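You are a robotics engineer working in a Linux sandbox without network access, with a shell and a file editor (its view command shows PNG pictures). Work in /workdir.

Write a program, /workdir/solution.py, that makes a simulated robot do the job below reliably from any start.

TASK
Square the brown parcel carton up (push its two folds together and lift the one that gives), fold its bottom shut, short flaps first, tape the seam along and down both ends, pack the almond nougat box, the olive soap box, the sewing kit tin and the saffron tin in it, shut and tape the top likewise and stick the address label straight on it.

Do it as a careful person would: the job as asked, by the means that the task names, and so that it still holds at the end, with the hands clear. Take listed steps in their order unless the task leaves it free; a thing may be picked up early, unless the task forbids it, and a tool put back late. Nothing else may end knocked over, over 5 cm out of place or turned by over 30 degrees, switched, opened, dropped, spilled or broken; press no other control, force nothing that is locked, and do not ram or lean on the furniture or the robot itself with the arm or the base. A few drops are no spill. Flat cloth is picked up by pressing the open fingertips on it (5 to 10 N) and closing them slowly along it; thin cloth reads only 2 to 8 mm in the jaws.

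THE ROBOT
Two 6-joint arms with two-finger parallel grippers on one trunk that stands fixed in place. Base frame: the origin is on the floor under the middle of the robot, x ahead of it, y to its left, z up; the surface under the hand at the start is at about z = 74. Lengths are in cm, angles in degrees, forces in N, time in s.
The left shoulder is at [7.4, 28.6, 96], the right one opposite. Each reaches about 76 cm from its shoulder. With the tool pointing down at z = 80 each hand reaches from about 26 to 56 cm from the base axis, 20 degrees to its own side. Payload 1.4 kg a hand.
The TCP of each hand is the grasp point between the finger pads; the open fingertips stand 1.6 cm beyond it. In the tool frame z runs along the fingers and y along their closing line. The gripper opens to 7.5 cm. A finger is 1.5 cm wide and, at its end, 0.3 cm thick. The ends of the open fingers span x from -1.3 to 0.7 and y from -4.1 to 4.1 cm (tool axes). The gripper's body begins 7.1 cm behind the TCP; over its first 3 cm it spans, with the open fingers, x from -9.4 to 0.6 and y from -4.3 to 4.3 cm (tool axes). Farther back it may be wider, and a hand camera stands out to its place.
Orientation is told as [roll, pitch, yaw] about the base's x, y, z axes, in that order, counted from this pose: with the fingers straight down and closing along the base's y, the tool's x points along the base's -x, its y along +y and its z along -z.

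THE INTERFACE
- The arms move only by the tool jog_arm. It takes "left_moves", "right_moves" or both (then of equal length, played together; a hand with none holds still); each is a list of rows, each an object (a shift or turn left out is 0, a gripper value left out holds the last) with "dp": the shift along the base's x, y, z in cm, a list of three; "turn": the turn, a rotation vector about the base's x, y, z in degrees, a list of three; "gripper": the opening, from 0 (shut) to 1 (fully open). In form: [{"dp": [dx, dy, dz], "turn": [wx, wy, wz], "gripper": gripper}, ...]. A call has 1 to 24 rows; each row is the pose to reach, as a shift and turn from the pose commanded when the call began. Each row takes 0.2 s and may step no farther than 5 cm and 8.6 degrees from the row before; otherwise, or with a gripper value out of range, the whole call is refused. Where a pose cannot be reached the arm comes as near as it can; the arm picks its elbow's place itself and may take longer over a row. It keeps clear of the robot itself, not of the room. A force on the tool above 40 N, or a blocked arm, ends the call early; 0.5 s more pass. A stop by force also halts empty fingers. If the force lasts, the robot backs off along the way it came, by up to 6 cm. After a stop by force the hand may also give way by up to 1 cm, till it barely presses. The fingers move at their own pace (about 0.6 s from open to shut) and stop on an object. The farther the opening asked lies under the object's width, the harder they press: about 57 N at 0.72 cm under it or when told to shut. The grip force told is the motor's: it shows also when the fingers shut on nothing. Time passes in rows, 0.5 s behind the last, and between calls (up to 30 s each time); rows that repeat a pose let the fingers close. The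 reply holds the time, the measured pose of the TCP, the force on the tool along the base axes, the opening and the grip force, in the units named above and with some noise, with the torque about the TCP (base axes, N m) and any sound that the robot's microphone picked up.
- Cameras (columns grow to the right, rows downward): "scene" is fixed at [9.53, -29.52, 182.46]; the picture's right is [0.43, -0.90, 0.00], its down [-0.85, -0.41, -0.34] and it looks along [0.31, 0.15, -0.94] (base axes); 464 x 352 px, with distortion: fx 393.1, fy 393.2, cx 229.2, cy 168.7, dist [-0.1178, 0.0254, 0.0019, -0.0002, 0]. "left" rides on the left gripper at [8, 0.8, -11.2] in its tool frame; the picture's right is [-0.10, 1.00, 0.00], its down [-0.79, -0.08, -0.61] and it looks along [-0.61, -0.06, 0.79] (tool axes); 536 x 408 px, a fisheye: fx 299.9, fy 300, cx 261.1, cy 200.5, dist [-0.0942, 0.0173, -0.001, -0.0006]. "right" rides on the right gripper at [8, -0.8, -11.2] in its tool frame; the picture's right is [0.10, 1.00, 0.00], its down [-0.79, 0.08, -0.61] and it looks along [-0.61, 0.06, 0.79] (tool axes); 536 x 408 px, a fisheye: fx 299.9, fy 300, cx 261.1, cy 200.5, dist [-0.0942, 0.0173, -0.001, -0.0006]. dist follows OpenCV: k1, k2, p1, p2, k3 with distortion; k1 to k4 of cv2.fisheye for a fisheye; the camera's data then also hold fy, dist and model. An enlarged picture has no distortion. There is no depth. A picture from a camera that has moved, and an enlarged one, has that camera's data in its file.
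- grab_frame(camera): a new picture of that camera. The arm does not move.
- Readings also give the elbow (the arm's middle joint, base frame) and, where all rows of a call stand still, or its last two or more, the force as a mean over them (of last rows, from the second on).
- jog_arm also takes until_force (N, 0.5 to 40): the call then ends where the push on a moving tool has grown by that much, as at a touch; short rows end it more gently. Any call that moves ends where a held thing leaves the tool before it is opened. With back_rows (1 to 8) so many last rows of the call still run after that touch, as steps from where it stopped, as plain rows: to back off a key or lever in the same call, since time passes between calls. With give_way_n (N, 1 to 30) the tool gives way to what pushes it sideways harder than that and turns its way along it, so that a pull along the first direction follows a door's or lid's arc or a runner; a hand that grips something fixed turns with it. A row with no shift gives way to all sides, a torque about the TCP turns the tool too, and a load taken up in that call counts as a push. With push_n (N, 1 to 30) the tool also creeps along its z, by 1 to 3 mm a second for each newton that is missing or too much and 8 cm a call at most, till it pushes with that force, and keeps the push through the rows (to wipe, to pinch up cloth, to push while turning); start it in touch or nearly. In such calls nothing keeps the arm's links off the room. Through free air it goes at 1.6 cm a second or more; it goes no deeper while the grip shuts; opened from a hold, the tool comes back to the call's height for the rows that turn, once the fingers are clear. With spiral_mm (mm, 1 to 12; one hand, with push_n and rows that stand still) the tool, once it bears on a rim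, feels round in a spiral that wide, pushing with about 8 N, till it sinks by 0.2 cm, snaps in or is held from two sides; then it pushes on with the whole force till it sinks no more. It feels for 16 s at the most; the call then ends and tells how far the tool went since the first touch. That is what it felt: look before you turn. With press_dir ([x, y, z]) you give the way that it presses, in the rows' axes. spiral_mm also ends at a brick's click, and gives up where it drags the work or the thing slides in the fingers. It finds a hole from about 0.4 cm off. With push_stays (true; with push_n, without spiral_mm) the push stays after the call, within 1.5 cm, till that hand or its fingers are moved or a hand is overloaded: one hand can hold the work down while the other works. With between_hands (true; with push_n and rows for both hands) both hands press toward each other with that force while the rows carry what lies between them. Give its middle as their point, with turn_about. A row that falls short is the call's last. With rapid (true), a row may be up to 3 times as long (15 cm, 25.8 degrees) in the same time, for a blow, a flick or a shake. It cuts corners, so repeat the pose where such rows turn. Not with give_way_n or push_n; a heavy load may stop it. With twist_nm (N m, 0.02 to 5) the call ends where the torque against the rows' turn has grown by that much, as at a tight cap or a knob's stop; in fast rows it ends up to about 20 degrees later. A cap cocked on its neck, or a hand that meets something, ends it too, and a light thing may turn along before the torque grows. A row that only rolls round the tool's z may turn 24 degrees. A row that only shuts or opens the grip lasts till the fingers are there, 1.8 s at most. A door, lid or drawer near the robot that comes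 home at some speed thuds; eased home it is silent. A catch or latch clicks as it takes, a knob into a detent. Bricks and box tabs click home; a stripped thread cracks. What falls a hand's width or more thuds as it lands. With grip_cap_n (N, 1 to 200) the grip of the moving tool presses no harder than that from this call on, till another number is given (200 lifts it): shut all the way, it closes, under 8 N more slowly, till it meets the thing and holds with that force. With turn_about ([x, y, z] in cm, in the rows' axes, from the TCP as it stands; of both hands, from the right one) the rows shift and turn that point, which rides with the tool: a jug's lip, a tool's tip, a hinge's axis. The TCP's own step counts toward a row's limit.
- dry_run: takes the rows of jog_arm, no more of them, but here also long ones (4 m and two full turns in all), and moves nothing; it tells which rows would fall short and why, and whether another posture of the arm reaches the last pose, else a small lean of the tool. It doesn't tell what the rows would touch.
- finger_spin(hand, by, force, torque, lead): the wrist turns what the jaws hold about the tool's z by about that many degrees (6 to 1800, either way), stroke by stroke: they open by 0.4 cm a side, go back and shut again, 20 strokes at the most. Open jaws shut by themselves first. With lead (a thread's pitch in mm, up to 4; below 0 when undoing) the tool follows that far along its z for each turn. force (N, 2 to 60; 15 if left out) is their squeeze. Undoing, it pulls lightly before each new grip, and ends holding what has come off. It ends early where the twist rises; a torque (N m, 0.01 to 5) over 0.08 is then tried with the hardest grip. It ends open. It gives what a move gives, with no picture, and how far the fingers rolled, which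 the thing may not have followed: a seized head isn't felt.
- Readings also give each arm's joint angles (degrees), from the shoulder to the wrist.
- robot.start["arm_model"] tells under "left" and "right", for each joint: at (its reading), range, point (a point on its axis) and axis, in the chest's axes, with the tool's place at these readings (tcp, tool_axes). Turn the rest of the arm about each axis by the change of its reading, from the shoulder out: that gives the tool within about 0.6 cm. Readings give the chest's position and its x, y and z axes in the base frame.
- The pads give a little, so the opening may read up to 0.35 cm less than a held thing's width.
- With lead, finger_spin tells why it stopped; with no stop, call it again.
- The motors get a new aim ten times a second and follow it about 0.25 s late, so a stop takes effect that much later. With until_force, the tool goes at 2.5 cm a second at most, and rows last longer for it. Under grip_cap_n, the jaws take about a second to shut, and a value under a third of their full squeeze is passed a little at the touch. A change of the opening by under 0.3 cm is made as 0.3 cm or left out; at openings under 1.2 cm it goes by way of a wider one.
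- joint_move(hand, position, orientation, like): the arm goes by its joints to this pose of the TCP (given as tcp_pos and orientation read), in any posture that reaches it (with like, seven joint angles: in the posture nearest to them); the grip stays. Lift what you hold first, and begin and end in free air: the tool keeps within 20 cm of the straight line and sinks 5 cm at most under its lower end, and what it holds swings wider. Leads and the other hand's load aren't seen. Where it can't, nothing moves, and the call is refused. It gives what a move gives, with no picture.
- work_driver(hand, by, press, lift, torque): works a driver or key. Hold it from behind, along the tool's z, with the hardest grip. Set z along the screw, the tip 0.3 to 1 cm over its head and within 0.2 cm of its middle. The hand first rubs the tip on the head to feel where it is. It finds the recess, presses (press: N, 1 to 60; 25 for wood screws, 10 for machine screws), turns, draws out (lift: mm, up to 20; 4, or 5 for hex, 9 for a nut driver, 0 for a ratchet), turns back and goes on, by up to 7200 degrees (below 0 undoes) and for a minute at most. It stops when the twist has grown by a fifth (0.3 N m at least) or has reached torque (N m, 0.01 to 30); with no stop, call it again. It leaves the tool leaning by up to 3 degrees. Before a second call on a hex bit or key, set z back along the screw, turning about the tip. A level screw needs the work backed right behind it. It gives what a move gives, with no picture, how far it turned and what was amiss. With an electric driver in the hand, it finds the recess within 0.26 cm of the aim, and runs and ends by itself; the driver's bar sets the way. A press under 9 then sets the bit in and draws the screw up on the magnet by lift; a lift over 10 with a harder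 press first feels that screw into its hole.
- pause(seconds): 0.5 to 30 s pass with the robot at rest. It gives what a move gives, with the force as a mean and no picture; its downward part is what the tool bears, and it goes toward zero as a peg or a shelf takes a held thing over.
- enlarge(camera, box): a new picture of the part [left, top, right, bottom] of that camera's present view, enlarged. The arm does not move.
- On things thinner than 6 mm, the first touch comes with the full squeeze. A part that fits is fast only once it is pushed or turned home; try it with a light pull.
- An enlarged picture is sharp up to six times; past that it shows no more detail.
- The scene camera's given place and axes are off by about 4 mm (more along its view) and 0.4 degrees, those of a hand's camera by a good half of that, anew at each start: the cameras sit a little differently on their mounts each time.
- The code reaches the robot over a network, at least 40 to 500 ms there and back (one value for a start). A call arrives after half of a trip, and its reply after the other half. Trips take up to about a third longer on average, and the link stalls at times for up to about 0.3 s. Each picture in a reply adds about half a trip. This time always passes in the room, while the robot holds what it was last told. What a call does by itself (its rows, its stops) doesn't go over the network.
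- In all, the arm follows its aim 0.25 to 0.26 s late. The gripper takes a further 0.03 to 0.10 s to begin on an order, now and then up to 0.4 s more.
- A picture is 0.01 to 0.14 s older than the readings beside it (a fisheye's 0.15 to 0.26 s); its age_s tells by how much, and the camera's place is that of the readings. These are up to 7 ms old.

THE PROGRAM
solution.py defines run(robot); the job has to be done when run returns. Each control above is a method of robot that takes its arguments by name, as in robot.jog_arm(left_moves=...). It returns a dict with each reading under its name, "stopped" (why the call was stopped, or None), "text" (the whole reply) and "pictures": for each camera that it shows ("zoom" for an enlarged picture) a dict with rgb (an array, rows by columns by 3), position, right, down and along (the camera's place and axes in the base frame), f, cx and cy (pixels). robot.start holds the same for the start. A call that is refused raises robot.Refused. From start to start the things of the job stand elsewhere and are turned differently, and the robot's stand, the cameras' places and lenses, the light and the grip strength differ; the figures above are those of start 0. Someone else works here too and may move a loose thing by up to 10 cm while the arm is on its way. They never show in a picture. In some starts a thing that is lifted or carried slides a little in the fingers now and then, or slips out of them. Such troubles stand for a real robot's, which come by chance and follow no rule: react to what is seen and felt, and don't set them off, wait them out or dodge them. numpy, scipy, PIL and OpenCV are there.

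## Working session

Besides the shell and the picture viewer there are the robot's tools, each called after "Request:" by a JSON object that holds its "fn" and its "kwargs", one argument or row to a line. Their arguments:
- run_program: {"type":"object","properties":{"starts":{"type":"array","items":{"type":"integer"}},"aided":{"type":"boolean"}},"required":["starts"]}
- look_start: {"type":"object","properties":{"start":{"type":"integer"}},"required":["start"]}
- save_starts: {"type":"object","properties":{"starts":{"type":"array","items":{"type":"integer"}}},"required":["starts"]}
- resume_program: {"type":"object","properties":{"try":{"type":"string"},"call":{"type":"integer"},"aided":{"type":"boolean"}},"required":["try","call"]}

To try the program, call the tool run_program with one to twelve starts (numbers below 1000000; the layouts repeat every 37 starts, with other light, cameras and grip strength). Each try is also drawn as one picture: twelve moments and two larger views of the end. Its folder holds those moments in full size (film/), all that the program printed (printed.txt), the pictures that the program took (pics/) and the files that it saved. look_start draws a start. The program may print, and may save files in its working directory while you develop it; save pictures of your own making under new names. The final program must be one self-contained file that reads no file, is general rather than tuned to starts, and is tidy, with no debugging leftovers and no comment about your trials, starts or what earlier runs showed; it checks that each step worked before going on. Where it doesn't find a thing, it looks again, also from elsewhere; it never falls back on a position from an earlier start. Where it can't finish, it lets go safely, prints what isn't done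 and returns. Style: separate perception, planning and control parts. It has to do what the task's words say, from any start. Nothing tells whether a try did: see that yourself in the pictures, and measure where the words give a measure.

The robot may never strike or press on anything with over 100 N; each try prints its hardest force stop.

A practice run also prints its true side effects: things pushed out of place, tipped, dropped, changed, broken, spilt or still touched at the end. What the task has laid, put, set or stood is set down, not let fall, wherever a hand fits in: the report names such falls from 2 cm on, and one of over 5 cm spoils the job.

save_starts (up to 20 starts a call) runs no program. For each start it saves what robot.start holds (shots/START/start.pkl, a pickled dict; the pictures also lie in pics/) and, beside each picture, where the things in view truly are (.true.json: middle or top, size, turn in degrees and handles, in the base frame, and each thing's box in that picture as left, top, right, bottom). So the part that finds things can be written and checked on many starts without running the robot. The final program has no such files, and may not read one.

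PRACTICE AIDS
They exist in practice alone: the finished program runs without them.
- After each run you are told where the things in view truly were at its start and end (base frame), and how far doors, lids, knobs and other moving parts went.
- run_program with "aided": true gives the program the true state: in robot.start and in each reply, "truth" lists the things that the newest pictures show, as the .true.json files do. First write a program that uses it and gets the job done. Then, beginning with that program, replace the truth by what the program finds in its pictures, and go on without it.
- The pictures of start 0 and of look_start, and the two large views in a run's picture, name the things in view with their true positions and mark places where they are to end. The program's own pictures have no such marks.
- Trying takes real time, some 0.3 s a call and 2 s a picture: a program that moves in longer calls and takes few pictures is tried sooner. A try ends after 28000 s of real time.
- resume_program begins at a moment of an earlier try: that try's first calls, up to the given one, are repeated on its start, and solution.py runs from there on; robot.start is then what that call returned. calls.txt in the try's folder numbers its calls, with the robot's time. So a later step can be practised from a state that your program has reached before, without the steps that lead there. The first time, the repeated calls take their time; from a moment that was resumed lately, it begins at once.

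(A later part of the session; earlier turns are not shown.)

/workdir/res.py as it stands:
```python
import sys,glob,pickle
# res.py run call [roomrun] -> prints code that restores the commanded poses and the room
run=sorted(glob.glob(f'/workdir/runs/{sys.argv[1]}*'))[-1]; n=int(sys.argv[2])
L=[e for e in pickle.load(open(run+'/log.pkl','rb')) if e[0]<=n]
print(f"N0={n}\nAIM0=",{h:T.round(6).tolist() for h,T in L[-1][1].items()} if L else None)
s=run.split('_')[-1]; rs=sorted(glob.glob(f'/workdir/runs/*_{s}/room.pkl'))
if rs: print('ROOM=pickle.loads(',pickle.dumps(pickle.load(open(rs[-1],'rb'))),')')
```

```bash
cd /workdir; cat prog/d_strokes.py
```

```text
def around(room, carton, without=(), balls=None):
    """Obstacles with the carton at another place or folded otherwise."""
    return Obstacles(room.blocks(("carton", *without)) + carton.blocks(without), balls)


def tool_options(yaw=0.0, lean=10.0, side=0.0):
    """Tool orientations as (cost, rotation); the nearer to the one named, the cheaper."""
    return [(abs(dy) / 120 + abs(dl) / 80 + abs(ds) / 80, down(yaw + dy, lean + dl, side + ds))
            for dy in (0, -15, 15, -30, 30, -50, 50, -75, 75) for dl in (0, -15, 15, 30, 45)
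            for ds in (0, -10, 10, -25, 25, -45, 45) if abs(side + ds) <= 65 and lean + dl <= 80]


CAMERA_PLACE = vec(8, 0, -11.2)


def viewing(target, distance, bearing, pitch, pan=0.0):
    """TCP pose whose camera sees the target, past the fingertips, from this distance, bearing and pitch."""
    along = heading(bearing) * cosd(pitch) - EZ * sind(pitch)
    R = down(bearing + pan, 72 - pitch)
    return pose(np.asarray(target, float) - distance * along - R @ CAMERA_PLACE, R)


def plan_viewing(room, hand, target, distance, pitch=65, bearing=None):
    """A pose for looking at the target that the arm can take, from as near this pitch and bearing as may be."""
    obstacles = Obstacles(room.blocks())
    bearing = yaw_of(target - ARM_FOOT[hand]) if bearing is None else bearing
    options = [(abs(turn) / 60 + abs(steeper) / 30 + abs(pan) / 50, (bearing + turn, pitch + steeper, pan))
               for turn in (0, -15, 15, -30, 30, -45, 45) for steeper in (0, -10, 10, -20, -30) for pan in (0, -20, 20, -40, 40)]
    return viewing(target, distance, *best_of(Body(hand, 7.5), options, lambda view: [(viewing(target, distance, *view), obstacles)], 2.5)[0])


# --------------------------------------------------------------------------------------
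# Squaring the flat carton up
# --------------------------------------------------------------------------------------

def opened(left, angle):
    """The right fold of a carton that lies with its left fold here and is opened by this angle."""
    return left + vec(0, -24 - 17 * cosd(angle), 17 * sind(angle) + 0.5)


def reaching(hand, point, yaw=0.0, side=0.0, least=6.0):
    """Fingers as nearly down as the arm allows with its fingertips at this point."""
    leans = least + np.arange(0, 54, 2.0)
    spares = [min(reach(hand, tip_at(point, down(yaw, lean, side))), 9.0) for lean in leans]
    return down(yaw, leans[np.argmax(spares)], side)


def squeezing(left, right, force, yaw=0.0, leans=(0, 0), down_forces=(2, 0)):
    """Commands that push the folds at these points together."""
    way, commands = unit(right - left), {}
    for hand, fold, lean, bearing in zip(HANDS, (left, right), leans, down_forces):
        point = fold + 0.4 * MIRROR[hand] * way
        T = tip_at(point, reaching(hand, point, yaw, MIRROR[hand] * lean))
        commands[hand] = pressing(hand, T, -MIRROR[hand] * force * way - bearing * EZ, point)
    return commands


def beside_folds(flat, offset, z):
    """Poses with the fingertips just outside the flat carton's folds, off their middles by offset."""
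    left = apply(flat, (offset, FLAT / 2 + 1.3, z))
    return squeezing(left, left - (FLAT + 2.6) * flat[:3, 1], 0, yaw_of(flat[:3, 0]), down_forces=(0, 0))


def plan_fold_hold(room, flat):
    """How far off the middle of the folds the fingers find most room."""
    obstacles = Obstacles(room.blocks(("table", "flat")))
    return max((0, -1.5, 1.5, -3, 3), key=lambda offset: -abs(offset) / 6 + min(1.0, *(
        margin(Body(hand), [(T, obstacles)]) for hand, T in beside_folds(flat, offset, 0).items())))


def unfolding(left, angle, force):
    """Commands that follow the carton as it opens; the right hand ends by pressing its corner over."""
    right = opened(left, angle)
    way = unit(right - left)
    behind = left + 0.4 * EY + np.interp(angle, (35, 50), (0, 1.3)) * EZ
    R = reaching("right", right, 0, np.interp(angle, (28, 50, 100, 150), (-8, 3, -35, -35)), 8 + min(angle, 100) / 10)
    return {"left": pressing("left", tip_at(behind, reaching("left", behind, 0, -np.interp(angle, (40, 100), (29, 48)))),
                             force * way - np.interp(angle, (30, 40), (1.5, 0)) * EZ, behind),
            "right": pressing("right", pose(right - R @ vec(-0.3, 0.6, 0), R),
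                              -force * way - np.interp(angle, (80, 100), (0, 3)) * EZ, right)}


def squaring_places(room):
    """Where the left fold lies while the carton is popped open, and while it is pressed over."""
    obstacles = Obstacles(room.blocks(("table", "flat")))

    def rating(x, y, outline):
        section = np.vstack([np.linspace(a, b, 6) for a, b in zip(outline, outline[1:])])
        balls = np.array([(x + dx, y + dy, TABLE + z, 0) for dy, z in section for dx in np.linspace(-13.5, 13.5, 7)])
        return min(obstacles.gap(balls), 2.5) - max(room.near_edge + 6 - x, 0)

    xs, ys = np.arange(34.0, 50), np.arange(-12.0, 24)
    over, popping = [(12, 12), (0, 0), (-24, 0), (-34, 12)], [(9, 5), (4, 0), (0, 0), (-24, 0), (-42, 6)]
    x, end = max(itertools.product(xs, ys), key=lambda p: rating(*p, over) - abs(p[0] - 43) / 8 - abs(p[1] - 12) / 15)
    start = max(ys[ys < end + 9], key=lambda y: rating(x, y, popping) - abs(y - 18) / 15)
    return vec(x, start, TABLE), vec(x, end, TABLE)


# --------------------------------------------------------------------------------------
# Moving the carton
# --------------------------------------------------------------------------------------

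def glide(carton, place, count):
    """The carton on its way to another place, always just on the table."""
    return [carton.moved(between) for between in np.linspace(carton.place, place, count)]


def flap_hold(carton, slant, along, flip, tip=0.0, off=0.0):
    """TCP pose at the far upper flap; the hand may slant along the flap and tip outward from it."""
    R = rot(EY, tip) @ tool_axes(-cosd(slant) * EZ - sind(slant) * EY, flip * EX)
    return carton.flap_frame("far", 0) @ pose((0, along, FLAP - 2.3 - max(tip, 0) / 30 + off), R)


def plan_carry(room, cartons):
    """The hand that holds the far flap, and its poses before, at and after these placings of the carton."""
    obstacles = [around(room, carton) for carton in cartons]
    tilts = [carton.place[3] for carton in cartons]

    def poses(grip, first, last):
        tips = [max(first + tilts[0] - tilt, 0) + last * max(tilt / 30 - 2, 0) for tilt in tilts]
        return ([flap_hold(cartons[0], *grip, tips[0], 6.5)] + [flap_hold(c, *grip, tip) for c, tip in zip(cartons, tips)]
                + [flap_hold(cartons[-1], *grip, last, 6.0)])

    options = [(abs(slant) / 150 + abs(along) / 12 + first / 150 - last / 40, ((slant, along, flip), first, last))
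               for slant in range(-60, 61, 10) for along in (0, 3, -3) for flip in (1, -1)
               for first in ((12, 24, 36) if tilts[0] < 45 else (0,)) for last in (0, -12)]
    choice, _ = best_of(Body("right", 6.0), options,
                        lambda choice: list(zip(poses(*choice), [obstacles[0], *obstacles, obstacles[-1]])), 1.4)
    return poses(*choice)


def end_hold(hand, R, middle, yaw, force, out=0.0):
    """Command that sets the shut fingertips on an end wall. The hand turns half as far as the carton."""
    inward = MIRROR[hand] * heading(yaw + 90)
    point = middle - inward * (LONG / 2 + 0.1 + out)
    return pressing(hand, touching(point, rot(EZ, yaw / 2) @ R, inward), force * inward + 0.04 * force * EZ, point)


def plan_end_holds(room, stations):
    """A function for both hands' commands that hold the carton by its ends at these (middle, carton) stations."""
    obstacles = [around(room, carton) for _, carton in stations]
    axes = {hand: best_of(Body(hand, tips=False), tool_options(0, 10, MIRROR[hand] * 55), lambda R: [
        (end_hold(hand, R, middle, carton.yaw, 0, out), each)
        for (middle, carton), each in zip(stations, obstacles) for out in (0, 3)], 1.2)[0] for hand in HANDS}
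    return lambda *station: {hand: end_hold(hand, axes[hand], *station) for hand in HANDS}


def outline(carton):
    """Balls along the edges of the carton's walls and flaps."""
    return np.vstack([placed(T, np.array([(0, a * half[1], b * half[2], 0) for a in np.linspace(-1, 1, 7) for b in (-1, 1)]))
                      for T, half in carton.blocks()])


def free_place(room, carton, room_wanted):
    """The place near this carton's that leaves it this much room on the table."""
    obstacles, balls = Obstacles(room.blocks(("table", "carton"))), outline(carton)

    def rating(shift):
        overhang = max(room.near_edge + 9 - carton.place[0] - shift[0], 0)
        return min(obstacles.gap(balls + vec(*shift, 0, 0)), room_wanted) - overhang - np.hypot(*shift) / 5

    return carton.place + vec(*max(itertools.product(range(-6, 7), repeat=2), key=rating), 0, 0)


# --------------------------------------------------------------------------------------
# Folding flaps
# --------------------------------------------------------------------------------------

def crease_force(side, angle, rest=-5.0):
    """The force near a flap's tip that bends it to this angle, if left alone it stands at rest."""
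    torque = np.interp(angle, (12, 90), (2.1, 2.45)) * (LONG + SHORT - SIDES[side][1])
    return torque * np.clip((angle - rest) / (17 if rest < 10 else 28), 0, 1) / np.interp(angle, (50, 100), (7.2, 6.3))


def pointing(carton, side, turn, skew, lean):
    """Tool orientation at a flap: turned about the fingers, skewed along the crease and leaning inward."""
    inward = -carton.outward(side)
    return rot(np.cross(inward, EZ), lean) @ rot(inward, skew) @ down(yaw_of(inward) + turn)


def creasing(carton, hand, side, style, angle, force=0.0, low=False):
    """Command to press on a flap at this angle, near its tip or low. The style is an early and a late pointing."""
    early, late = np.reshape(style, (2, 3))
    turn, skew, lean = early + np.interp(angle, (15, 85), (0, 1)) * (late - early)
    lean -= np.interp(angle, (90, 150), (0, max(lean - 12, 0)))
    frame = carton.flap_frame(side, angle)
    point = apply(frame, (CARD / 2, 0, 4.0 if low else np.interp(angle, (50, 100), (7.2, 6.3))))
    T = touching(point, pointing(carton, side, turn, skew, lean), -frame[:3, 0])
    return pressing(hand, T, -force * frame[:3, 0] + 0.3 * (0 < angle < 80) * frame[:3, 2], point)


def plan_creasing(room, sides, first, last):
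    """A style for each hand with which the two fold their flaps from one angle to the other."""
    carton = room.carton
    stations = [(first, False), (max(first, 5), first < 10), (15, False)] + [(a, False) for a in np.linspace(50, last, 4)]
    blocks = [room.blocks(sides.values() if angle > 0 else ()) for angle, _ in stations]

    def cost(hand, style):
        flank = apply(inv(carton.flap_frame(sides[hand], 5)) @ creasing(carton, hand, sides[hand], 2 * style, 5, 0, True),
                      finger_balls(0, False)[:, :3])
        rubs = np.maximum(0.3 - flank[flank[:, 2] < FLAP + 1, 0], 0).max(initial=0)
        return abs(style[0]) / 200 + abs(style[1]) / 90 + (45 - style[2]) / 120 + 2 * rubs

    styles = list(itertools.product(range(-100, 101, 20), (0, -12, 12, -25, 25, -40, 40), (45, 35, 22)))
    options, plans = {hand: [(cost(hand, style), style) for style in styles] for hand in HANDS}, []
    for order in (HANDS, HANDS[::-1]):
        beyond = -2.5 * SIDES[sides[order[0]]][0]
        parting = placed(carton.T, np.array([(*beyond + along * np.cross(beyond, EZ) + (TOP + up) * EZ, 0)
                                             for along in range(-3, 4) for up in range(6, 21, 2)]))
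        chosen, least, balls = {}, 99.0, [parting] * len(stations)
        for hand in order:
            def poses(style, share):
                return [creasing(carton, hand, sides[hand], style, angle, share * crease_force(sides[hand], angle), low)
                        for angle, low in stations]

            def stroke(style, part):
                return list(zip(poses(style, 0.25), obstacles))[part] + list(zip(poses(style, 1), fellows))[part]

            body, obstacles = Body(hand, tips=False), [Obstacles(each) for each in blocks]
            fellows = [Obstacles(room.things["table"], each) for each in balls]
            early = best_of(body, options[hand], lambda style: stroke(2 * style, slice(3)))[0]
            lates = [(abs(turn) / 250 + abs(turn - early[0]) / 300 + abs(skew) / 90 + abs(35 - lean) / 150, early + (turn, skew, lean))
                     for turn in range(early[0] - 60, early[0] + 61, 20) for skew in (0, -12, 12, -25, 25) for lean in (45, 35, 15, 0)]
            chosen[hand], spare = best_of(body, lates, lambda style: stroke(style, slice(3, None)))
            least, balls = min(least, spare + (hand == order[0])), [body.at(T) for T in poses(chosen[hand], 1)]
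        plans.append((least, chosen))
    return max(plans, key=lambda plan: plan[0])[1]


def twisting(carton, hand, side, grip, angle, torque=0.0, off=0.0):
    """Command to pinch a flap and turn it in. The grip is (slant, along, lever, flip)."""
    slant, along, lever, flip = grip
    frame = carton.flap_frame(side, angle)
    out, on, up = frame[:3, :3].T
    T = pose(apply(frame, (0, along, lever)), tool_axes(sind(slant) * on - cosd(slant) * up, flip * out)) @ pose((0, 0, -off))
    return exerting(hand, T, [(torque * out, frame[:3, 3]), (-torque * out, frame[:3, 3] + up), (-torque / 20 * EZ, frame[:3, 3])])


def plan_twisting(room, hand, side, last, balls):
    """The grip on a flap that keeps the hand clear of the room and of the other arm."""
    obstacles = Obstacles(room.blocks((side,)), balls)
    width = LONG + SHORT - SIDES[side][1]
    options = [(abs(slant) / 200 + abs(share) / 3 + abs(6.5 - lever) / 3, (slant, share * width, lever, flip))
               for slant in (*range(-90, -39, 10), *range(-35, 36, 5), *range(40, 91, 10))
               for share in (0, -0.12, 0.12, -0.24, 0.24, -0.35, 0.35) for lever in (7, 6, 5) for flip in (1, -1)]
    return best_of(Body(hand, 2.0), options, lambda grip: [
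        (twisting(room.carton, hand, side, grip, angle, off=off), obstacles)
        for angle, off in ((0, 5), (0, 0), (30, 0), (last, 0), (0.6 * last, 5))], 2.0)[0]


def holding(carton, style, force=0.0):
    """Command for the left hand to keep the left short flap under the long ones."""
    frame = carton.flap_frame("left", 100)
    return pushing("left", apply(frame, (CARD / 2, 0, style[3])), pointing(carton, "left", *style[:3]), -frame[:3, 0], force)


def plan_holding(room, last):
    """The style of that hold which leaves most room to the long flaps as they are turned in."""
    stages = [around(room, room.carton.folded(near=angle, far=angle), ("left", "right")) for angle in (0, 30, last)]
    options = [(abs(turn) / 200 + abs(skew) / 100 + abs(lean - 35) / 100 + (6 - lever) / 8, (turn, skew, lean, lever))
               for turn in range(-60, 61, 15) for skew in (0, -10, 10) for lean in (10, 20, 35, 45, 55) for lever in (6, 4.5)]
    return best_of(Body("left", tips=False), options, lambda style: [(holding(room.carton, style), each) for each in stages])[0]


# --------------------------------------------------------------------------------------
# Taping. The tape runs along the carton's -y: up the first wall, over the top, down the last wall
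# --------------------------------------------------------------------------------------

UPRIGHT_GRIP = pose((-10.8, -1.7, -1.2), rot(EY, -9))


def at_handle(point, yaw, lean=0.0, force=0.0):
    """Command for the left hand at the gun's handle, leaning at least this far and bearing this force."""
    return pressing("left", pose(point, reaching("left", point - EZ, yaw, 0, lean)), force * EZ)


# Stations of the roller: (along, drop below the top, face, the gun's tilt, force, distance off the surface)
FIRST_WALL, ON_TOP, LAST_WALL = -90, 0, 90
SIGHTINGS = [(END, 0, ON_TOP, 47, 0, 9), (0, 0, ON_TOP, 0, 0, 9), (1 - END, 0, ON_TOP, -43, 0, 8)]
ABOVE_FIRST, BEFORE_FIRST = (-END, -3, FIRST_WALL, -43, 0, 2.5), (-END, 5.5, FIRST_WALL, -43, 0, 2.5)
BEFORE_LAST = (END, 3.2, LAST_WALL, 47, 0, 2)
UP_FIRST_WALL = [(-END, 5.5, FIRST_WALL, -43, 5), (-END, 0.5, FIRST_WALL, -43, 5)]
ONTO_TOP = [(-END, -1, FIRST_WALL, -42, 4), (-END, -2.5, FIRST_WALL, -38, 1), (-11.3, 0, ON_TOP, -34, 0, 1), (-11.3, 0, ON_TOP, -32, 6)]
FIRST_HALF = [(-3, 0, ON_TOP, -22, 6)]
SECOND_HALF = [(3, 0, ON_TOP, 5, 6), (9, 0, ON_TOP, 36, 6), (END - 0.6, 0, ON_TOP, 45, 5)]
OFF_TOP = [(END, 0, ON_TOP, 47, 0, 0.5), (END, -1.5, LAST_WALL, 47, 0, 2)]
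DOWN_LAST_WALL = [(END, 3.2, LAST_WALL, 47, 5), (END, 0.9, LAST_WALL, 47, 5), (END, 5.5, LAST_WALL, 47, 5)]
CUT = [(END, 5, LAST_WALL, 26, 4), (END, 4, LAST_WALL, 28, 0, 2.5), (END, -9, LAST_WALL, 15, 0, 2.5)]
FIRST_LEG = [BEFORE_FIRST, UP_FIRST_WALL[0], ONTO_TOP[0], ONTO_TOP[-1], *FIRST_HALF]
LAST_LEG = [*FIRST_HALF, *SECOND_HALF, OFF_TOP[-1], BEFORE_LAST, DOWN_LAST_WALL[-1], CUT[-1]]


def seam_station(carton, along, drop, face, tilt, force=0.0, off=0.0):
    """Gun pose with the roller on the seam's line, and the force with which it presses there."""
    ahead = -carton.T[:3, 1]
    normal = cosd(face) * EZ + sind(face) * ahead
    centre = apply(carton.T, (0, -along, TOP - drop)) + (ROLLER_RADIUS + off) * normal
    x, y = -cosd(tilt) * EZ - sind(tilt) * ahead, -cosd(tilt) * ahead + sind(tilt) * EZ
    return pose(centre, np.column_stack([x, y, np.cross(x, y)])) @ pose(-ROLLER), -force * normal


def rolling(carton, grip, *station):
    """Command for the left hand, which holds the gun with this grip, to press the roller on at a station."""
    gun, push = seam_station(carton, *station)
    return exerting("left", gun @ grip, [(GUN_WEIGHT * EZ, apply(gun, GUN_MIDDLE)), (push, apply(gun, ROLLER))])


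def seam_hold(carton, along, style, force=0.0, off=0.0):
    """Command for the open right hand to press both long flaps down."""
    turn, lean = style
    R = rot(carton.T[:3, 0], lean) @ down(carton.yaw + 90 + turn)
    return pushing("right", apply(carton.T, (0, -along, TOP + off)), R, -EZ, force)


def edge_hold(carton, along, R, force=0.0, off=0.0):
    """Command for the shut right hand to hold the carton down beside the tape."""
    return pushing("right", apply(carton.T, (SHORT / 2 - 2, -along, TOP + off)), R, -EZ, force)


def gun_arm(grip):
    return Body("left", HANDLE_WIDTH, placed(inv(grip), GUN_BODY), tips=False)


def gun_sweep(carton, grip, stations):
    """Balls of the left arm and the gun at these stations, and of the arm as it is commanded there."""
    gun, bare = gun_arm(grip), Body("left", HANDLE_WIDTH, tips=False)
    return np.vstack([gun.at(seam_station(carton, *station)[0] @ grip) for station in stations]
                     + [bare.at(rolling(carton, grip, *station)) for station in stations])


def plan_taping(room, carton, grip):
    """How the right hand holds the shut carton for the first and for the last leg of the tape."""
    first, last = (Obstacles(room.blocks(("carton",)), gun_sweep(carton, grip, leg)) for leg in (FIRST_LEG, LAST_LEG))
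    options = [(abs(along - 3) / 8 + abs(lean - 30) / 80 + abs(turn) / 400, (along, (turn, lean)))
               for along in (1, 3, 5, 7) for lean in (0, 15, 30, 45) for turn in (0, 180)]
    seam = best_of(Body("right", 7.5), options, lambda hold: [
        (seam_hold(carton, *hold, force, off), first) for force, off in ((0, 8), (0, 0), (12, 0))])[0]
    options = [(cost + abs(along) / 12, (along, R)) for along in (0, -4, 4, 7) for cost, R in tool_options(20, 20, 45)]
    edge = best_of(Body("right"), options, lambda hold: [
        (edge_hold(carton, *hold, force, off), last) for force, off in ((0, 3), (0, 0), (12, 0))])[0]
    return seam, edge


def work_spot(room, lower):
    """Where the carton, with its lower flaps as given, has most room to be folded and taped."""
    gripping = block(room.poses["gun"] @ pose(HANDLE + 14 * EZ), (20, 11, 20))
    standing = Obstacles(room.blocks(("table", "carton")) + [gripping])
    taping, arm = Obstacles(room.blocks(("carton", "gun"))), gun_arm(UPRIGHT_GRIP)
    edges = outline(Carton((0, 0, 0, 90), 60, lower))
    ends = (BEFORE_FIRST, UP_FIRST_WALL[0], ABOVE_FIRST, OFF_TOP[-1], BEFORE_LAST, DOWN_LAST_WALL[-1], CUT[-1])
    holds = ((0, down(30, 20, 65)), (7, down(30, 40, 30)))

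    def spares(place):
        yield standing.gap(placed(level(*place[:2], 0, place[2]), edges)) - 0.5
        carton = Carton(place, 90, lower)
        for station in ends:
            yield margin(arm, [(seam_station(carton, *station)[0] @ UPRIGHT_GRIP, taping)]) - 0.5
            yield reach("left", rolling(carton, UPRIGHT_GRIP, *station)) / 3
        if lower:
            yield 1 + min(reach("right", T) for T in stowing(carton, *SLOTS[SEWING])) / 4
        sweep = gun_sweep(carton, UPRIGHT_GRIP, ends[3:6])
        yield 1 + max(arms_gap(sweep, Body("right").at(edge_hold(carton, *hold, 12))) for hold in holds)

    def cost(place):
        x, y, yaw, _ = place
        overhang = max(room.near_edge + 13 - x, 0)
        return overhang / 3 + abs(x - 42) / 8 + max(x - 44, 0) / 8 + abs(y - 2) / 20 + abs(yaw + 46) / 40

    score, best = -99.0, None
    for place in sorted(itertools.product(range(37, 50), range(-10, 13), range(-61, -30, 3), [90]), key=cost):
        rating = 1.5 - cost(place)
        if rating <= score:
            break
        for spare in spares(place):
            rating = min(rating, spare - cost(place))
            if rating <= score:
                break
        if rating > score:
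            score, best = rating, vec(*place)
    return best


# --------------------------------------------------------------------------------------
# Packing: two stacks, which leave the right short flap room to be folded well over
# --------------------------------------------------------------------------------------

# Where the hand lets go in the carton (across, along, above the floor, lean), and how far off its middle it may hold the good
SLOTS = {NOUGAT: (-4.0, 1.7, 0, 16), SOAP: (3.8, 1.7, 0, 16), SEWING: (-3.8, 1.9, 2.6, 15), SAFFRON: (3.7, 1.7, 3.4, 15)}
HOLDS = {NOUGAT: (0, -1, -2, -3), SOAP: (0, 1, -1, -2), SEWING: (0, -1, -2), SAFFRON: (0, -1)}


def good_grip(good, size, along, lean, turn=0.0, tilt=0.0):
    """TCP pose at a good, off its middle by along; the hand may be turned against it and tilted sideways."""
    frame = good @ pose((0, 0, 2.0 - size[2] / 2), rot(EZ, 180 * (abs(turn) > 90))) @ pose((0, along, 0))
    return frame @ pose(R=rot(EZ, wrap(turn, 180)) @ rot(EY, tilt) @ down(90, lean))


def stowing(carton, across, along, height, lean):
    """TCP poses above, on the way to and at a slot. The hand enters amid the flaps, tilted away from the wall."""
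    amid = 0.17 * lean - 0.9
    return [carton.T @ pose((x, y, z + 3.35 - WALL / 2), rot(EY, -14 * np.sign(across)) @ down(90, tipped))
            for x, y, z, tipped in ((0.4 * across, 2, 20.5, 28), (0.4 * across, amid, 12, lean),
                                    (0.7 * across, amid, 6 + height / 2, lean), (across, along, 3.5 + height * 0.7, lean),
                                    (across, along, height, lean))]


def plan_fetching(room, name):
    """Poses above and at a good with a grip that suits its slot."""
    size, good, obstacles = GOODS[name], room.poses[name], Obstacles(room.blocks((name, "table")))
    options = [(rank / 8 + abs(more) / 40 + abs(tilt) / 25 + abs(wrap(turn, 180)) / 40, (along, SLOTS[name][3] + more, turn, tilt))
               for rank, along in enumerate(HOLDS[name]) for more in (0, 10, -10, -18, 20, 30)
               for turn in (0, 180, 25, -25, 155, -155) for tilt in (0, -12, 12)]

    def fetching(choice):
        return [shifted(good_grip(good, size, *choice), up * EZ) for up in (6.5, 0)]

    return fetching(best_of(Body("right", 7.5), options, lambda choice: [(T, obstacles) for T in fetching(choice)], 1.0)[0])


# --------------------------------------------------------------------------------------
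# Labelling
# --------------------------------------------------------------------------------------

def label_grip(label, turn, flip, pitch, twist=0.0):
    """TCP pose with the jaws above and below the label's free end, from its right side by turn."""
    R = rot(EY, pitch) @ rot(EX, -twist) @ tool_axes(heading(turn), flip * EZ)
    return label @ tip_at((1.5 - LABEL[0] / 2, -1.5 * sind(turn), 0), R)


def label_place(carton, side):
    """Where the label is to lie: on a long flap, along the seam."""
    return carton.T @ pose((side * (SHORT - LABEL[1] - 1.6) / 2, 0, TOP + CARD), rot(EZ, -90))


def laying(place, turn, flip, pitch, twist, height):
    """TCP pose with the label's far end at its place and the pinched end this high."""
    length = LABEL[0] - 1.5
    ahead = length - math.sqrt(length ** 2 - min(height, 7) ** 2)
    return label_grip(place @ pose((ahead, 0, height)), turn, flip, pitch, twist)


def plan_labelling(room):
    """A grip (turn, flip) on the label, the hand's tilt at the feeder, and the flap and the tilt for laying it."""
    label, body, obstacles, plans = room.poses["label"], Body("left", 4.5), Obstacles(room.blocks()), []
    for grip in itertools.product((0, 20, 35, 50, 65), (1, -1)):
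        options = [(pitch / 45 + abs(twist) / 30, (pitch, twist)) for pitch in (0, 10, 20, 30, 40) for twist in (0, 10, 20)]
        tilt, first = best_of(body, options, lambda tilt: [
            (shifted(label_grip(label, *grip, *tilt), up * EZ - back * label[:3, 0]), obstacles) for up, back in ((0.5, 2), (0.5, 4), (11, 0))], 1.0)
        options = [(abs(pitch - 30) / 60 + abs(twist) / 20 + side / 10, (side, pitch, twist))
                   for side in (-1, 1) for pitch in (20, 30, 40, 50) for twist in (0, 10)]
        lay, last = best_of(Body("left", 1.0, tips=False), options, lambda lay: [
            (laying(label_place(room.carton, lay[0]), *grip, *lay[1:], height), obstacles) for height in (9, 1.2)], 0.8)
        plans.append((min(first, 1.0) + 3 * min(last, 0.2) - tilt[0] / 45 - tilt[1] / 30 - grip[0] / 200, grip, tilt, lay))
    return max(plans)[1:]


def smoothing(place, R, x, y, force=0.0, off=0.0):
    """Command for the shut right hand to press on the label at this point of it."""
    return pushing("right", apply(place, (x, y, off)), R, -EZ, force)


def plan_smoothing(room, place, balls):
    """The right hand's orientation for pressing the label on while the left hand still holds its end."""
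    beside, alone = Obstacles(room.blocks(), balls), Obstacles(room.blocks())
    return best_of(Body("right", tips=False), tool_options(20, 15, 25), lambda R: [
        (smoothing(place, R, 9, 0, 0, 6), beside), (smoothing(place, R, 3.5, 0), beside),
        (smoothing(place, R, -4.5, 3), alone), (smoothing(place, R, -4.5, -3), alone)], 1.0)[0]
```

```bash
cd /workdir; cat dev/log.py dev/truth_eyes.py dev/probe.py; cat tools/res.py tools/lg.py tools/rl.py
```

```text
# ---- development only: logging, truth, resuming ----
import pickle, traceback, time as _time
np.set_printoptions(suppress=True, linewidth=200, precision=2)
_LOG = open('log.txt', 'w')
def log(*a):
    print(*a, file=_LOG, flush=True)
def room_state(r):
    c = r.carton
    return dict(things=dict(r.things), poses=dict(r.poses), near_edge=r.near_edge, carton=None if c is None else (c.place.copy(), dict(c.upper), c.lower))
def set_room(r, s):
    r.things, r.poses, r.near_edge = dict(s['things']), dict(s['poses']), s['near_edge']
    r.carton = None if s['carton'] is None else Carton(*s['carton'])
def phase():
    st = [f.name for f in traceback.extract_stack()]
    return '/'.join([f for f in st if f not in ('<module>', 'call', 'play', 'move', 'grip', '<lambda>', 'run', '__init__', 'phase', '<listcomp>', '_run_code')][-2:])
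_Arms = Arms
class Arms(_Arms):
    def __init__(self, robot, room):
        super().__init__(robot, room)
        self.n = 0; self.views = []; self.pics = []; self.trace = []
        self.T = {}; self.merge()
    def merge(self):
        self.T.update(self.truth())
    def call(self, name, **k):
        r = super().call(name, **k); self.n += 1
        if r.get('pictures'): self.pics.append((self.n, list(r['pictures'])[0]))
        if r.get('heard') and r['heard'].replace('rip', '').strip(', '): log('  HEARD', self.n, phase(), r['heard'])
        if r.get('stopped'): log('  STOP', self.n, phase(), r['stopped'][:110])
        for key in r:
            if 'out of reach' in key: log('  SHORT', self.n, phase(), key[:5], r[key][:110])
        return r
    def play(self, rows, grip=None, **o):
        s = super().play(rows, grip, **o)
        self.trace.append(dict(n=self.n, phase=phase(), t=self.state['time_s'], aim=dict(self.aim), at={h: self.at(h) for h in HANDS}, F={h: self.force(h) for h in HANDS},
                               opening={h: self.opening(h) for h in HANDS}, heard=list(self.heard), room=room_state(self.room), held=dict(self.held), weight=dict(self.weight)))
        return s
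    def truth(self):
        return {t["name"].replace("brown parcel carton ", ""): t for t in self.state.get("truth", [])}
    def record(self, tag, **ctx):
        self.views.append(dict(tag=tag, n=self.n, pics=self.pics, truth=self.truth(), at={h: self.at(h) for h in HANDS}, opening={h: self.opening(h) for h in HANDS}, room=room_state(self.room), **ctx))
        self.pics = []
    def dump(self):
        pickle.dump(self.views, open('views.pkl', 'wb')); pickle.dump(self.trace, open('trace.pkl', 'wb'))
_route = route
def route(body, A, B, obstacles):
    nodes, lack = _route(body, A, B, obstacles)
    if lack > 1.0: log('  route lacks', body.hand, phase(), round(lack, 1), len(nodes))
    return nodes, lack

def true_carton(T, old):
    """(place, corner, upper angles, lower angles) from the truth."""
    walls = [t for k, t in T.items() if k.endswith('wall')]
    F = [(k, vec(*t['pivot']), vec(*t['axis']), t['now']) for k, t in T.items() if k.endswith('flap')]
    if not F: return old.place, 90, {}, {}, -1, 0
    if walls: ax = vec(*walls[0]['axis'])
    else: ax = old.T[:3, 2]
    tilt = math.degrees(math.asin(min(1, abs(ax[2]))))
    model = Carton((*old.place[:3], 90 if tilt > 45 else 0), old.upper, old.lower)
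    for it in range(3):
        pairs = []
        for k, p, a, now in F:
            short = k.split()[0] in ('left', 'right')
            c = [(np.linalg.norm(model.flap_frame(s, 0, e)[:3, 3] - p), s, e) for s in (('left', 'right') if short else ('near', 'far')) for e in (1, -1)]
            _, s, e = min(c); pairs.append((s, e, p, a, now))
        if tilt > 45: dy = np.mean([wrap(yaw_of(a) - yaw_of(model.flap_frame(s, 0, e)[:3, 1]), 180) for s, e, p, a, now in pairs])
        else: dy = wrap(yaw_of(ax) - model.yaw, 180)
        model = model.moved(model.place + (0, 0, dy, 0))
        d = np.mean([p - model.flap_frame(s, 0, e)[:3, 3] for s, e, p, a, now in pairs], axis=0)
        model = model.moved(model.place + (d[0], d[1], 0, 0))
    w = (T.get('left wall') or T.get('right wall') or {}).get('now', 90)
    if tilt < 45 and 'inside' in T and not old.lower:
        c = T['inside']; p = np.r_[c['top'][:2], 0] + 4.5 * heading(model.yaw) - 8.6 * cosd(w) * heading(model.yaw + 90)
        if np.linalg.norm(p[:2] - model.place[:2]) < 3: model = model.moved((*p[:2], model.yaw, 0))
    return model.place, w, {s: round(now) for s, e, p, a, now in pairs if e == 1}, {s: round(now) for s, e, p, a, now in pairs if e == -1}, round(tilt), round(d[2], 1)
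def true_gun(T, Y):
    t = T['red tape gun']; c = vec(*t['centre']); m = vec(*t['handles'][0]); d = c - m
    n = unit(np.cross(d, Y)); X = rot(n, -math.degrees(math.atan2(1.7, 9.4))) @ unit(d)
    return pose(c, np.column_stack([X, np.cross(n, X), n]))
def true_pose(T, name):
    if name == 'flat':
        c = T['inside']; yaw = c['yaw'] + 90
        return level(*(np.r_[c['top'][:2], 74] + 4.5 * heading(yaw) - 8.5 * heading(yaw + 90)), wrap(yaw, 180))
    t = T[{'gun': 'red tape gun', 'label': 'address label'}.get(name, name)]
    return level(*t['centre'], t['yaw'] + 90 * (name == 'label'))
def rollrep(a, tag, grip=None):
    a.look('scene'); T = a.truth(); s = ''; a.pics.pop()
    tc = true_carton(T, a.room.carton); C = a.room.carton if tc is None else a.room.carton.moved(tc[0])
    if 'red tape gun' in T:
        G = inv(C.T) @ true_gun(T, a.at('left')[:3, 1]); r = apply(G, ROLLER)
        s = f's {-r[1]:.1f} n {r[0]:.1f} z {r[2] - TOP:.1f} g {math.degrees(math.asin(G[1, 0])):.0f} side {math.degrees(math.asin(G[0, 0])):.0f}'
    if grip is not None:
        G = inv(a.room.carton.T) @ a.at('left') @ inv(grip); r = apply(G, ROLLER)
        s += f' | read s {-r[1]:.1f} n {r[0]:.1f} z {r[2] - TOP:.1f} g {math.degrees(math.asin(G[1, 0])):.0f} side {math.degrees(math.asin(G[0, 0])):.0f}'
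    log(f'  [{a.n}]', tag, s, '| box', None if tc is None else np.round(tc[0] - a.room.carton.place, 1)[:3], None if tc is None else [tc[2].get(k) for k in ('near', 'far')], *a.heard)
if globals().get('ROLLREP', True):
    _roll = Taping.roll
    def roll(self, stations, **o):
        r = _roll(self, stations, **o); rollrep(self.arms, str(stations[-1]), self.grip); return r
    Taping.roll = roll

def run(robot):
    arms = Arms(robot, Room()); eyes = Eyes(arms); first, last = 0, globals().get('LAST', 99); snaps = {}
    R = globals().get('RESUME')
    if R:
        first, arms.n, arms.aim, arms.rests = R['step'], R['n'], R['aim'], R['rests']; set_room(arms.room, R['room']); eyes.__dict__.update(R['eyes'])
    try:
        for i, (what, step) in list(enumerate(STEPS))[first:last + 1]:
            snaps[i] = dict(step=i, n=arms.n, aim=dict(arms.aim), rests=dict(arms.rests), room=room_state(arms.room), eyes={k: v for k, v in eyes.__dict__.items() if k in ('correction',)})
            pickle.dump(snaps, open('snaps.pkl', 'wb'))
            log(f'== {i} {what} [{arms.n}] t{arms.state["time_s"]:.0f}')
            step(arms, eyes); arms.dump()
        i += 1
        snaps[i] = dict(step=i, n=arms.n, aim=dict(arms.aim), rests=dict(arms.rests), room=room_state(arms.room), eyes={k: v for k, v in eyes.__dict__.items() if k in ('correction',)})
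        pickle.dump(snaps, open('snaps.pkl', 'wb'))
        log(f'== done [{arms.n}] t{arms.state["time_s"]:.0f}')
    except Exception as e:
        log('FAILED', arms.n, traceback.format_exc()[-700:]); print('FAILED', what, repr(e))
    arms.dump()


class Eyes:
    def __init__(self, arms):
        self.a, self.room, self.scene = arms, arms.room, None
    def zoom(self, points, pad=6):
        if self.scene is None: self.scene = self.a.look('scene')
        uv = self.scene.project(np.array(points, float)); h, w = self.scene.rgb.shape[:2]
        lo, hi = np.clip(uv.min(0) - pad, 0, (w - 30, h - 30)), np.clip(uv.max(0) + pad, 30, (w, h))
        return self.a.enlarge('scene', [*lo, *hi])
    def survey(self):
        a, room = self.a, self.room
        def miss(L): return np.mean([np.linalg.norm(vec(*t['centre']) - L['centres'][k]) for k, t in a.T.items() if k in L['centres']])
        k = min(LAYOUTS, key=lambda k: miss(LAYOUTS[k])); log('layout', k, round(miss(LAYOUTS[k]), 2)); set_room(room, LAYOUTS[k]['room'])
        a.park(); self.scene = a.look('scene'); a.record('survey'); T = a.truth()
        for lo, hi in (((20, 5), (85, 65)), ((20, -38), (70, 30)), ((20, -70), (75, -15))):
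            self.zoom([(x, y, 76) for x in (lo[0], hi[0]) for y in (lo[1], hi[1])]); a.record('survey zoom')
        for name in list(room.poses):
            try: room.put(name, true_pose(T, name))
            except KeyError: log('  unseen', name)
    def flat(self):
        for h in HANDS: self.a.look(h); self.a.record('flat', hand=h)
        self.a.look('scene'); self.a.record('flat scene')
        new = true_pose(self.a.truth(), 'flat'); log('  flat', new[:2, 3], round(yaw_of(new[:3, 0])), 'moved', np.round(apart(new, self.room.poses['flat']), 1))
        self.room.put('flat', new); return new
    def carton(self, *hands):
        a = self.a; a.park(*hands); old = self.room.carton
        a.look('scene'); T = a.truth()
        self.zoom(outline(old)[:, :3], 12); T.update(a.truth()); a.state['truth'] = list(T.values()); a.record('carton', phase=phase())
        place, w, up, low, tilt, dz = true_carton(T, old)
        log(f'  [{a.n}] {phase()} box', place, 'moved', np.round(place - old.place, 1)[:3], 'corner', w, 'tilt', tilt, 'dz', dz, up, low if old.lower else '')
        self.room.carton = old.moved(place); return w
    def close_look(self, hand, name):
        self.a.look(hand); self.a.record('close', hand=hand, name=name)
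        try: new = true_pose(self.a.truth(), name)
        except KeyError:
            log('  unseen close', name); self.a.look('scene'); new = true_pose(self.a.truth(), name)
        if name in GOODS and abs(wrap(yaw_of(new[:3, 0]) - yaw_of(self.room.poses[name][:3, 0]))) > 90: new = new @ level(0, 0, 0, 180)
        log(f'  [{self.a.n}]', name, new[:3, 3], 'moved', np.round(apart(new, self.room.poses[name]), 1)); self.room.put(name, new); return new
    def sight_gun(self, grip):
        a = self.a; gun = a.at('left') @ inv(grip)
        a.look('scene'); T = a.truth()
        self.zoom(np.vstack([apply(gun, GUN_BODY[:, :3]), apply(gun, [ROLLER]), apply(self.room.carton.T, [(0, y, TOP) for y in (-12, 12)])]), 22); T.update(a.truth())
        a.look('right'); a.look('left'); a.state['truth'] = list(T.values()); a.record('gun')
        if 'red tape gun' not in T: log('  gun unseen'); return None
        g = inv(true_gun(T, a.at('left')[:3, 1])) @ a.at('left'); log(f'  [{a.n}] grip', g[:3, 3], np.round(rotvec(g[:3, :3]), 1), a.opening('left')); return g
    def grip_on_gun(self, sightings, grip):
        G = [g for g in sightings if g is not None] or [grip]
        return pose(np.mean([g[:3, 3] for g in G], axis=0), from_rotvec(np.mean([rotvec(g[:3, :3]) for g in G], axis=0)))
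    def aim_label(self, place):
        a = self.a; a.look('left'); a.record('label in hand'); self.zoom(apply(place, [(x, y, z) for x in (-9, 9) for y in (-9, 9) for z in (0, 10)])); a.record('label zoom'); return place
    def tape(self):
        a, c = self.a, self.room.carton
        a.travel({h: plan_viewing(self.room, h, apply(c.T, (0, -MIRROR[h] * END, TOP - 2.5)), 24, 40, yaw_of(-c.outward(h))) for h in HANDS}, grip=dict.fromkeys(HANDS, 7.5))
        for h in HANDS: a.look(h); a.record('tape', hand=h)
_pack = pack
def pack(arms, eyes, name):
    _pack(arms, eyes, name)
    arms.look('right'); arms.record('packed', name=name); T = arms.truth(); C = inv(arms.room.carton.T)
    log(f'  [{arms.n}] packed', [(k.split()[1], np.round(apply(C, T[k]['centre']), 1).tolist(), T[k].get('tilt')) for k in GOODS if k in T and k not in arms.room.things])
_stick = stick_label
def stick_label(arms, eyes):
    _stick(arms, eyes); eyes.carton(); t = arms.truth().get('address label')
    if t: log('  label', np.round(apply(inv(arms.room.carton.T), t['centre']), 1), 'yaw', round(wrap(t['yaw'] - arms.room.carton.yaw, 180)), 'tilt', t['tilt'])
STEPS[-1] = (STEPS[-1][0], stick_label)
_play = Arms.play
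def play(self, rows, grip=None, **o):
    s = _play(self, rows, grip, **o); ph = phase().split('/')[-1]
    if ph in PROBE:
        self.look('scene'); self.pics.pop(); T = self.truth()
        if ph in ('pop', 'square_up'):
            w = T.get('left wall') or T.get('right wall') or {}; b = T.get('back wall', {}); i = T.get('inside', {})
            log(f'  [{self.n}] {ph} span {self.span():.1f} L', self.fingertip('left').round(1), 'R', self.fingertip('right').round(1), 'now', w.get('now'), 'in', i.get('top'), i.get('yaw'), 'backz', b.get('centre', [0] * 3)[2])
        else:
            tc = true_carton(T, self.room.carton); C = inv(self.room.carton.T)
            if tc: log(f'  [{self.n}] {ph}', np.round(tc[0] - self.room.carton.place, 1)[:3], 'c', tc[1], 'tilt', tc[4], tc[2], *[np.round(apply(C, self.fingertip(h)) - 5.05 * EZ, 1) for h in rows])
    return s
Arms.play = play
import sys,glob,pickle,zlib,base64
# res.py run_start step -> code that resumes there
run=sorted(glob.glob(f'/workdir/runs/{sys.argv[1]}*'))[-1]; S=pickle.load(open(run+'/snaps.pkl','rb'))[int(sys.argv[2])]
print('import pickle,zlib,base64\nRESUME=pickle.loads(zlib.decompress(base64.b64decode(%r)))'%base64.b64encode(zlib.compress(pickle.dumps(S))))
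print(run.split('/')[-1],'call',S['n'],file=sys.stderr)
import sys,glob,re
# lg.py run step_first step_last [regex to keep] [regex to drop]
run=sorted(glob.glob(f'/workdir/runs/{sys.argv[1]}'+('' if 'start' in sys.argv[1] else '*')))
for r in run:
    print('####',r.split('/')[-1]); step=-1
    for l in open(r+'/log.txt'):
        m=re.match(r'== (\d+)',l)
        if m: step=int(m.group(1)); continue
        if not int(sys.argv[2])<=step<=int(sys.argv[3]): continue
        if len(sys.argv)>4 and not re.search(sys.argv[4],l): continue
        if len(sys.argv)>5 and re.search(sys.argv[5],l): continue
        l=l.strip().replace("'",'').replace('left: ','L').replace('right: ','R').replace('near: ','N').replace('far: ','F').replace('/carton box','').replace('corner','c').replace(' tilt 90','').replace(' 90. ]',']').replace(', ',',')
        l=re.sub(r' +',' ',l).replace('[ ','[').replace(' ]',']'); l=re.sub(r' dz -?0\.[0-3]','',l); l=re.sub(r'(\d\.\d)\d',r'\1',l); l=re.sub(r'(\d)\.(?=[ \]])',r'\1',l).replace(' 90]',']')
        print(step,l[:150])
import sys,glob,re
# rl.py run : taping in short
for r in sorted(glob.glob(f'/workdir/runs/{sys.argv[1]}'+('' if 'start' in sys.argv[1] else '*'))):
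    out=''
    for l in open(r+'/log.txt'):
        if l.startswith('==') and 'tape' in l: out+='\n'+r.split('_')[-1]+' '+l.split()[1]+':'
        m=re.search(r'\] \((\S+), (\S+), (\S+), ([^,]+), ([^,)]+).*?\) s (\S+) n (\S+) z (\S+) g (\S+) side (\S+) \| read s (\S+) n (\S+) z (\S+) g (\S+) .*box \[(.*?)\] (\[.*?\])(.*)',l)
        if m:
            a=[float(v) for v in m.groups()[:14]]
            if a[3]==0 or (a[4]==0 and a[2]==0): continue
            b=[float(v) for v in m.group(15).split()]
            out+=f" {a[5]:.1f},{a[6]:.1f},{a[7]:.1f}({a[5]-a[10]:+.1f}{a[6]-a[11]:+.1f}{a[7]-a[12]:+.1f})"+('r' if 'rip' in m.group(17) else '')+('S' if 'snap' in m.group(17) else '')+('B%.0f'%max(abs(b[0]),abs(b[1])) if max(abs(b[0]),abs(b[1]))>.7 else '')
    print(out)
```

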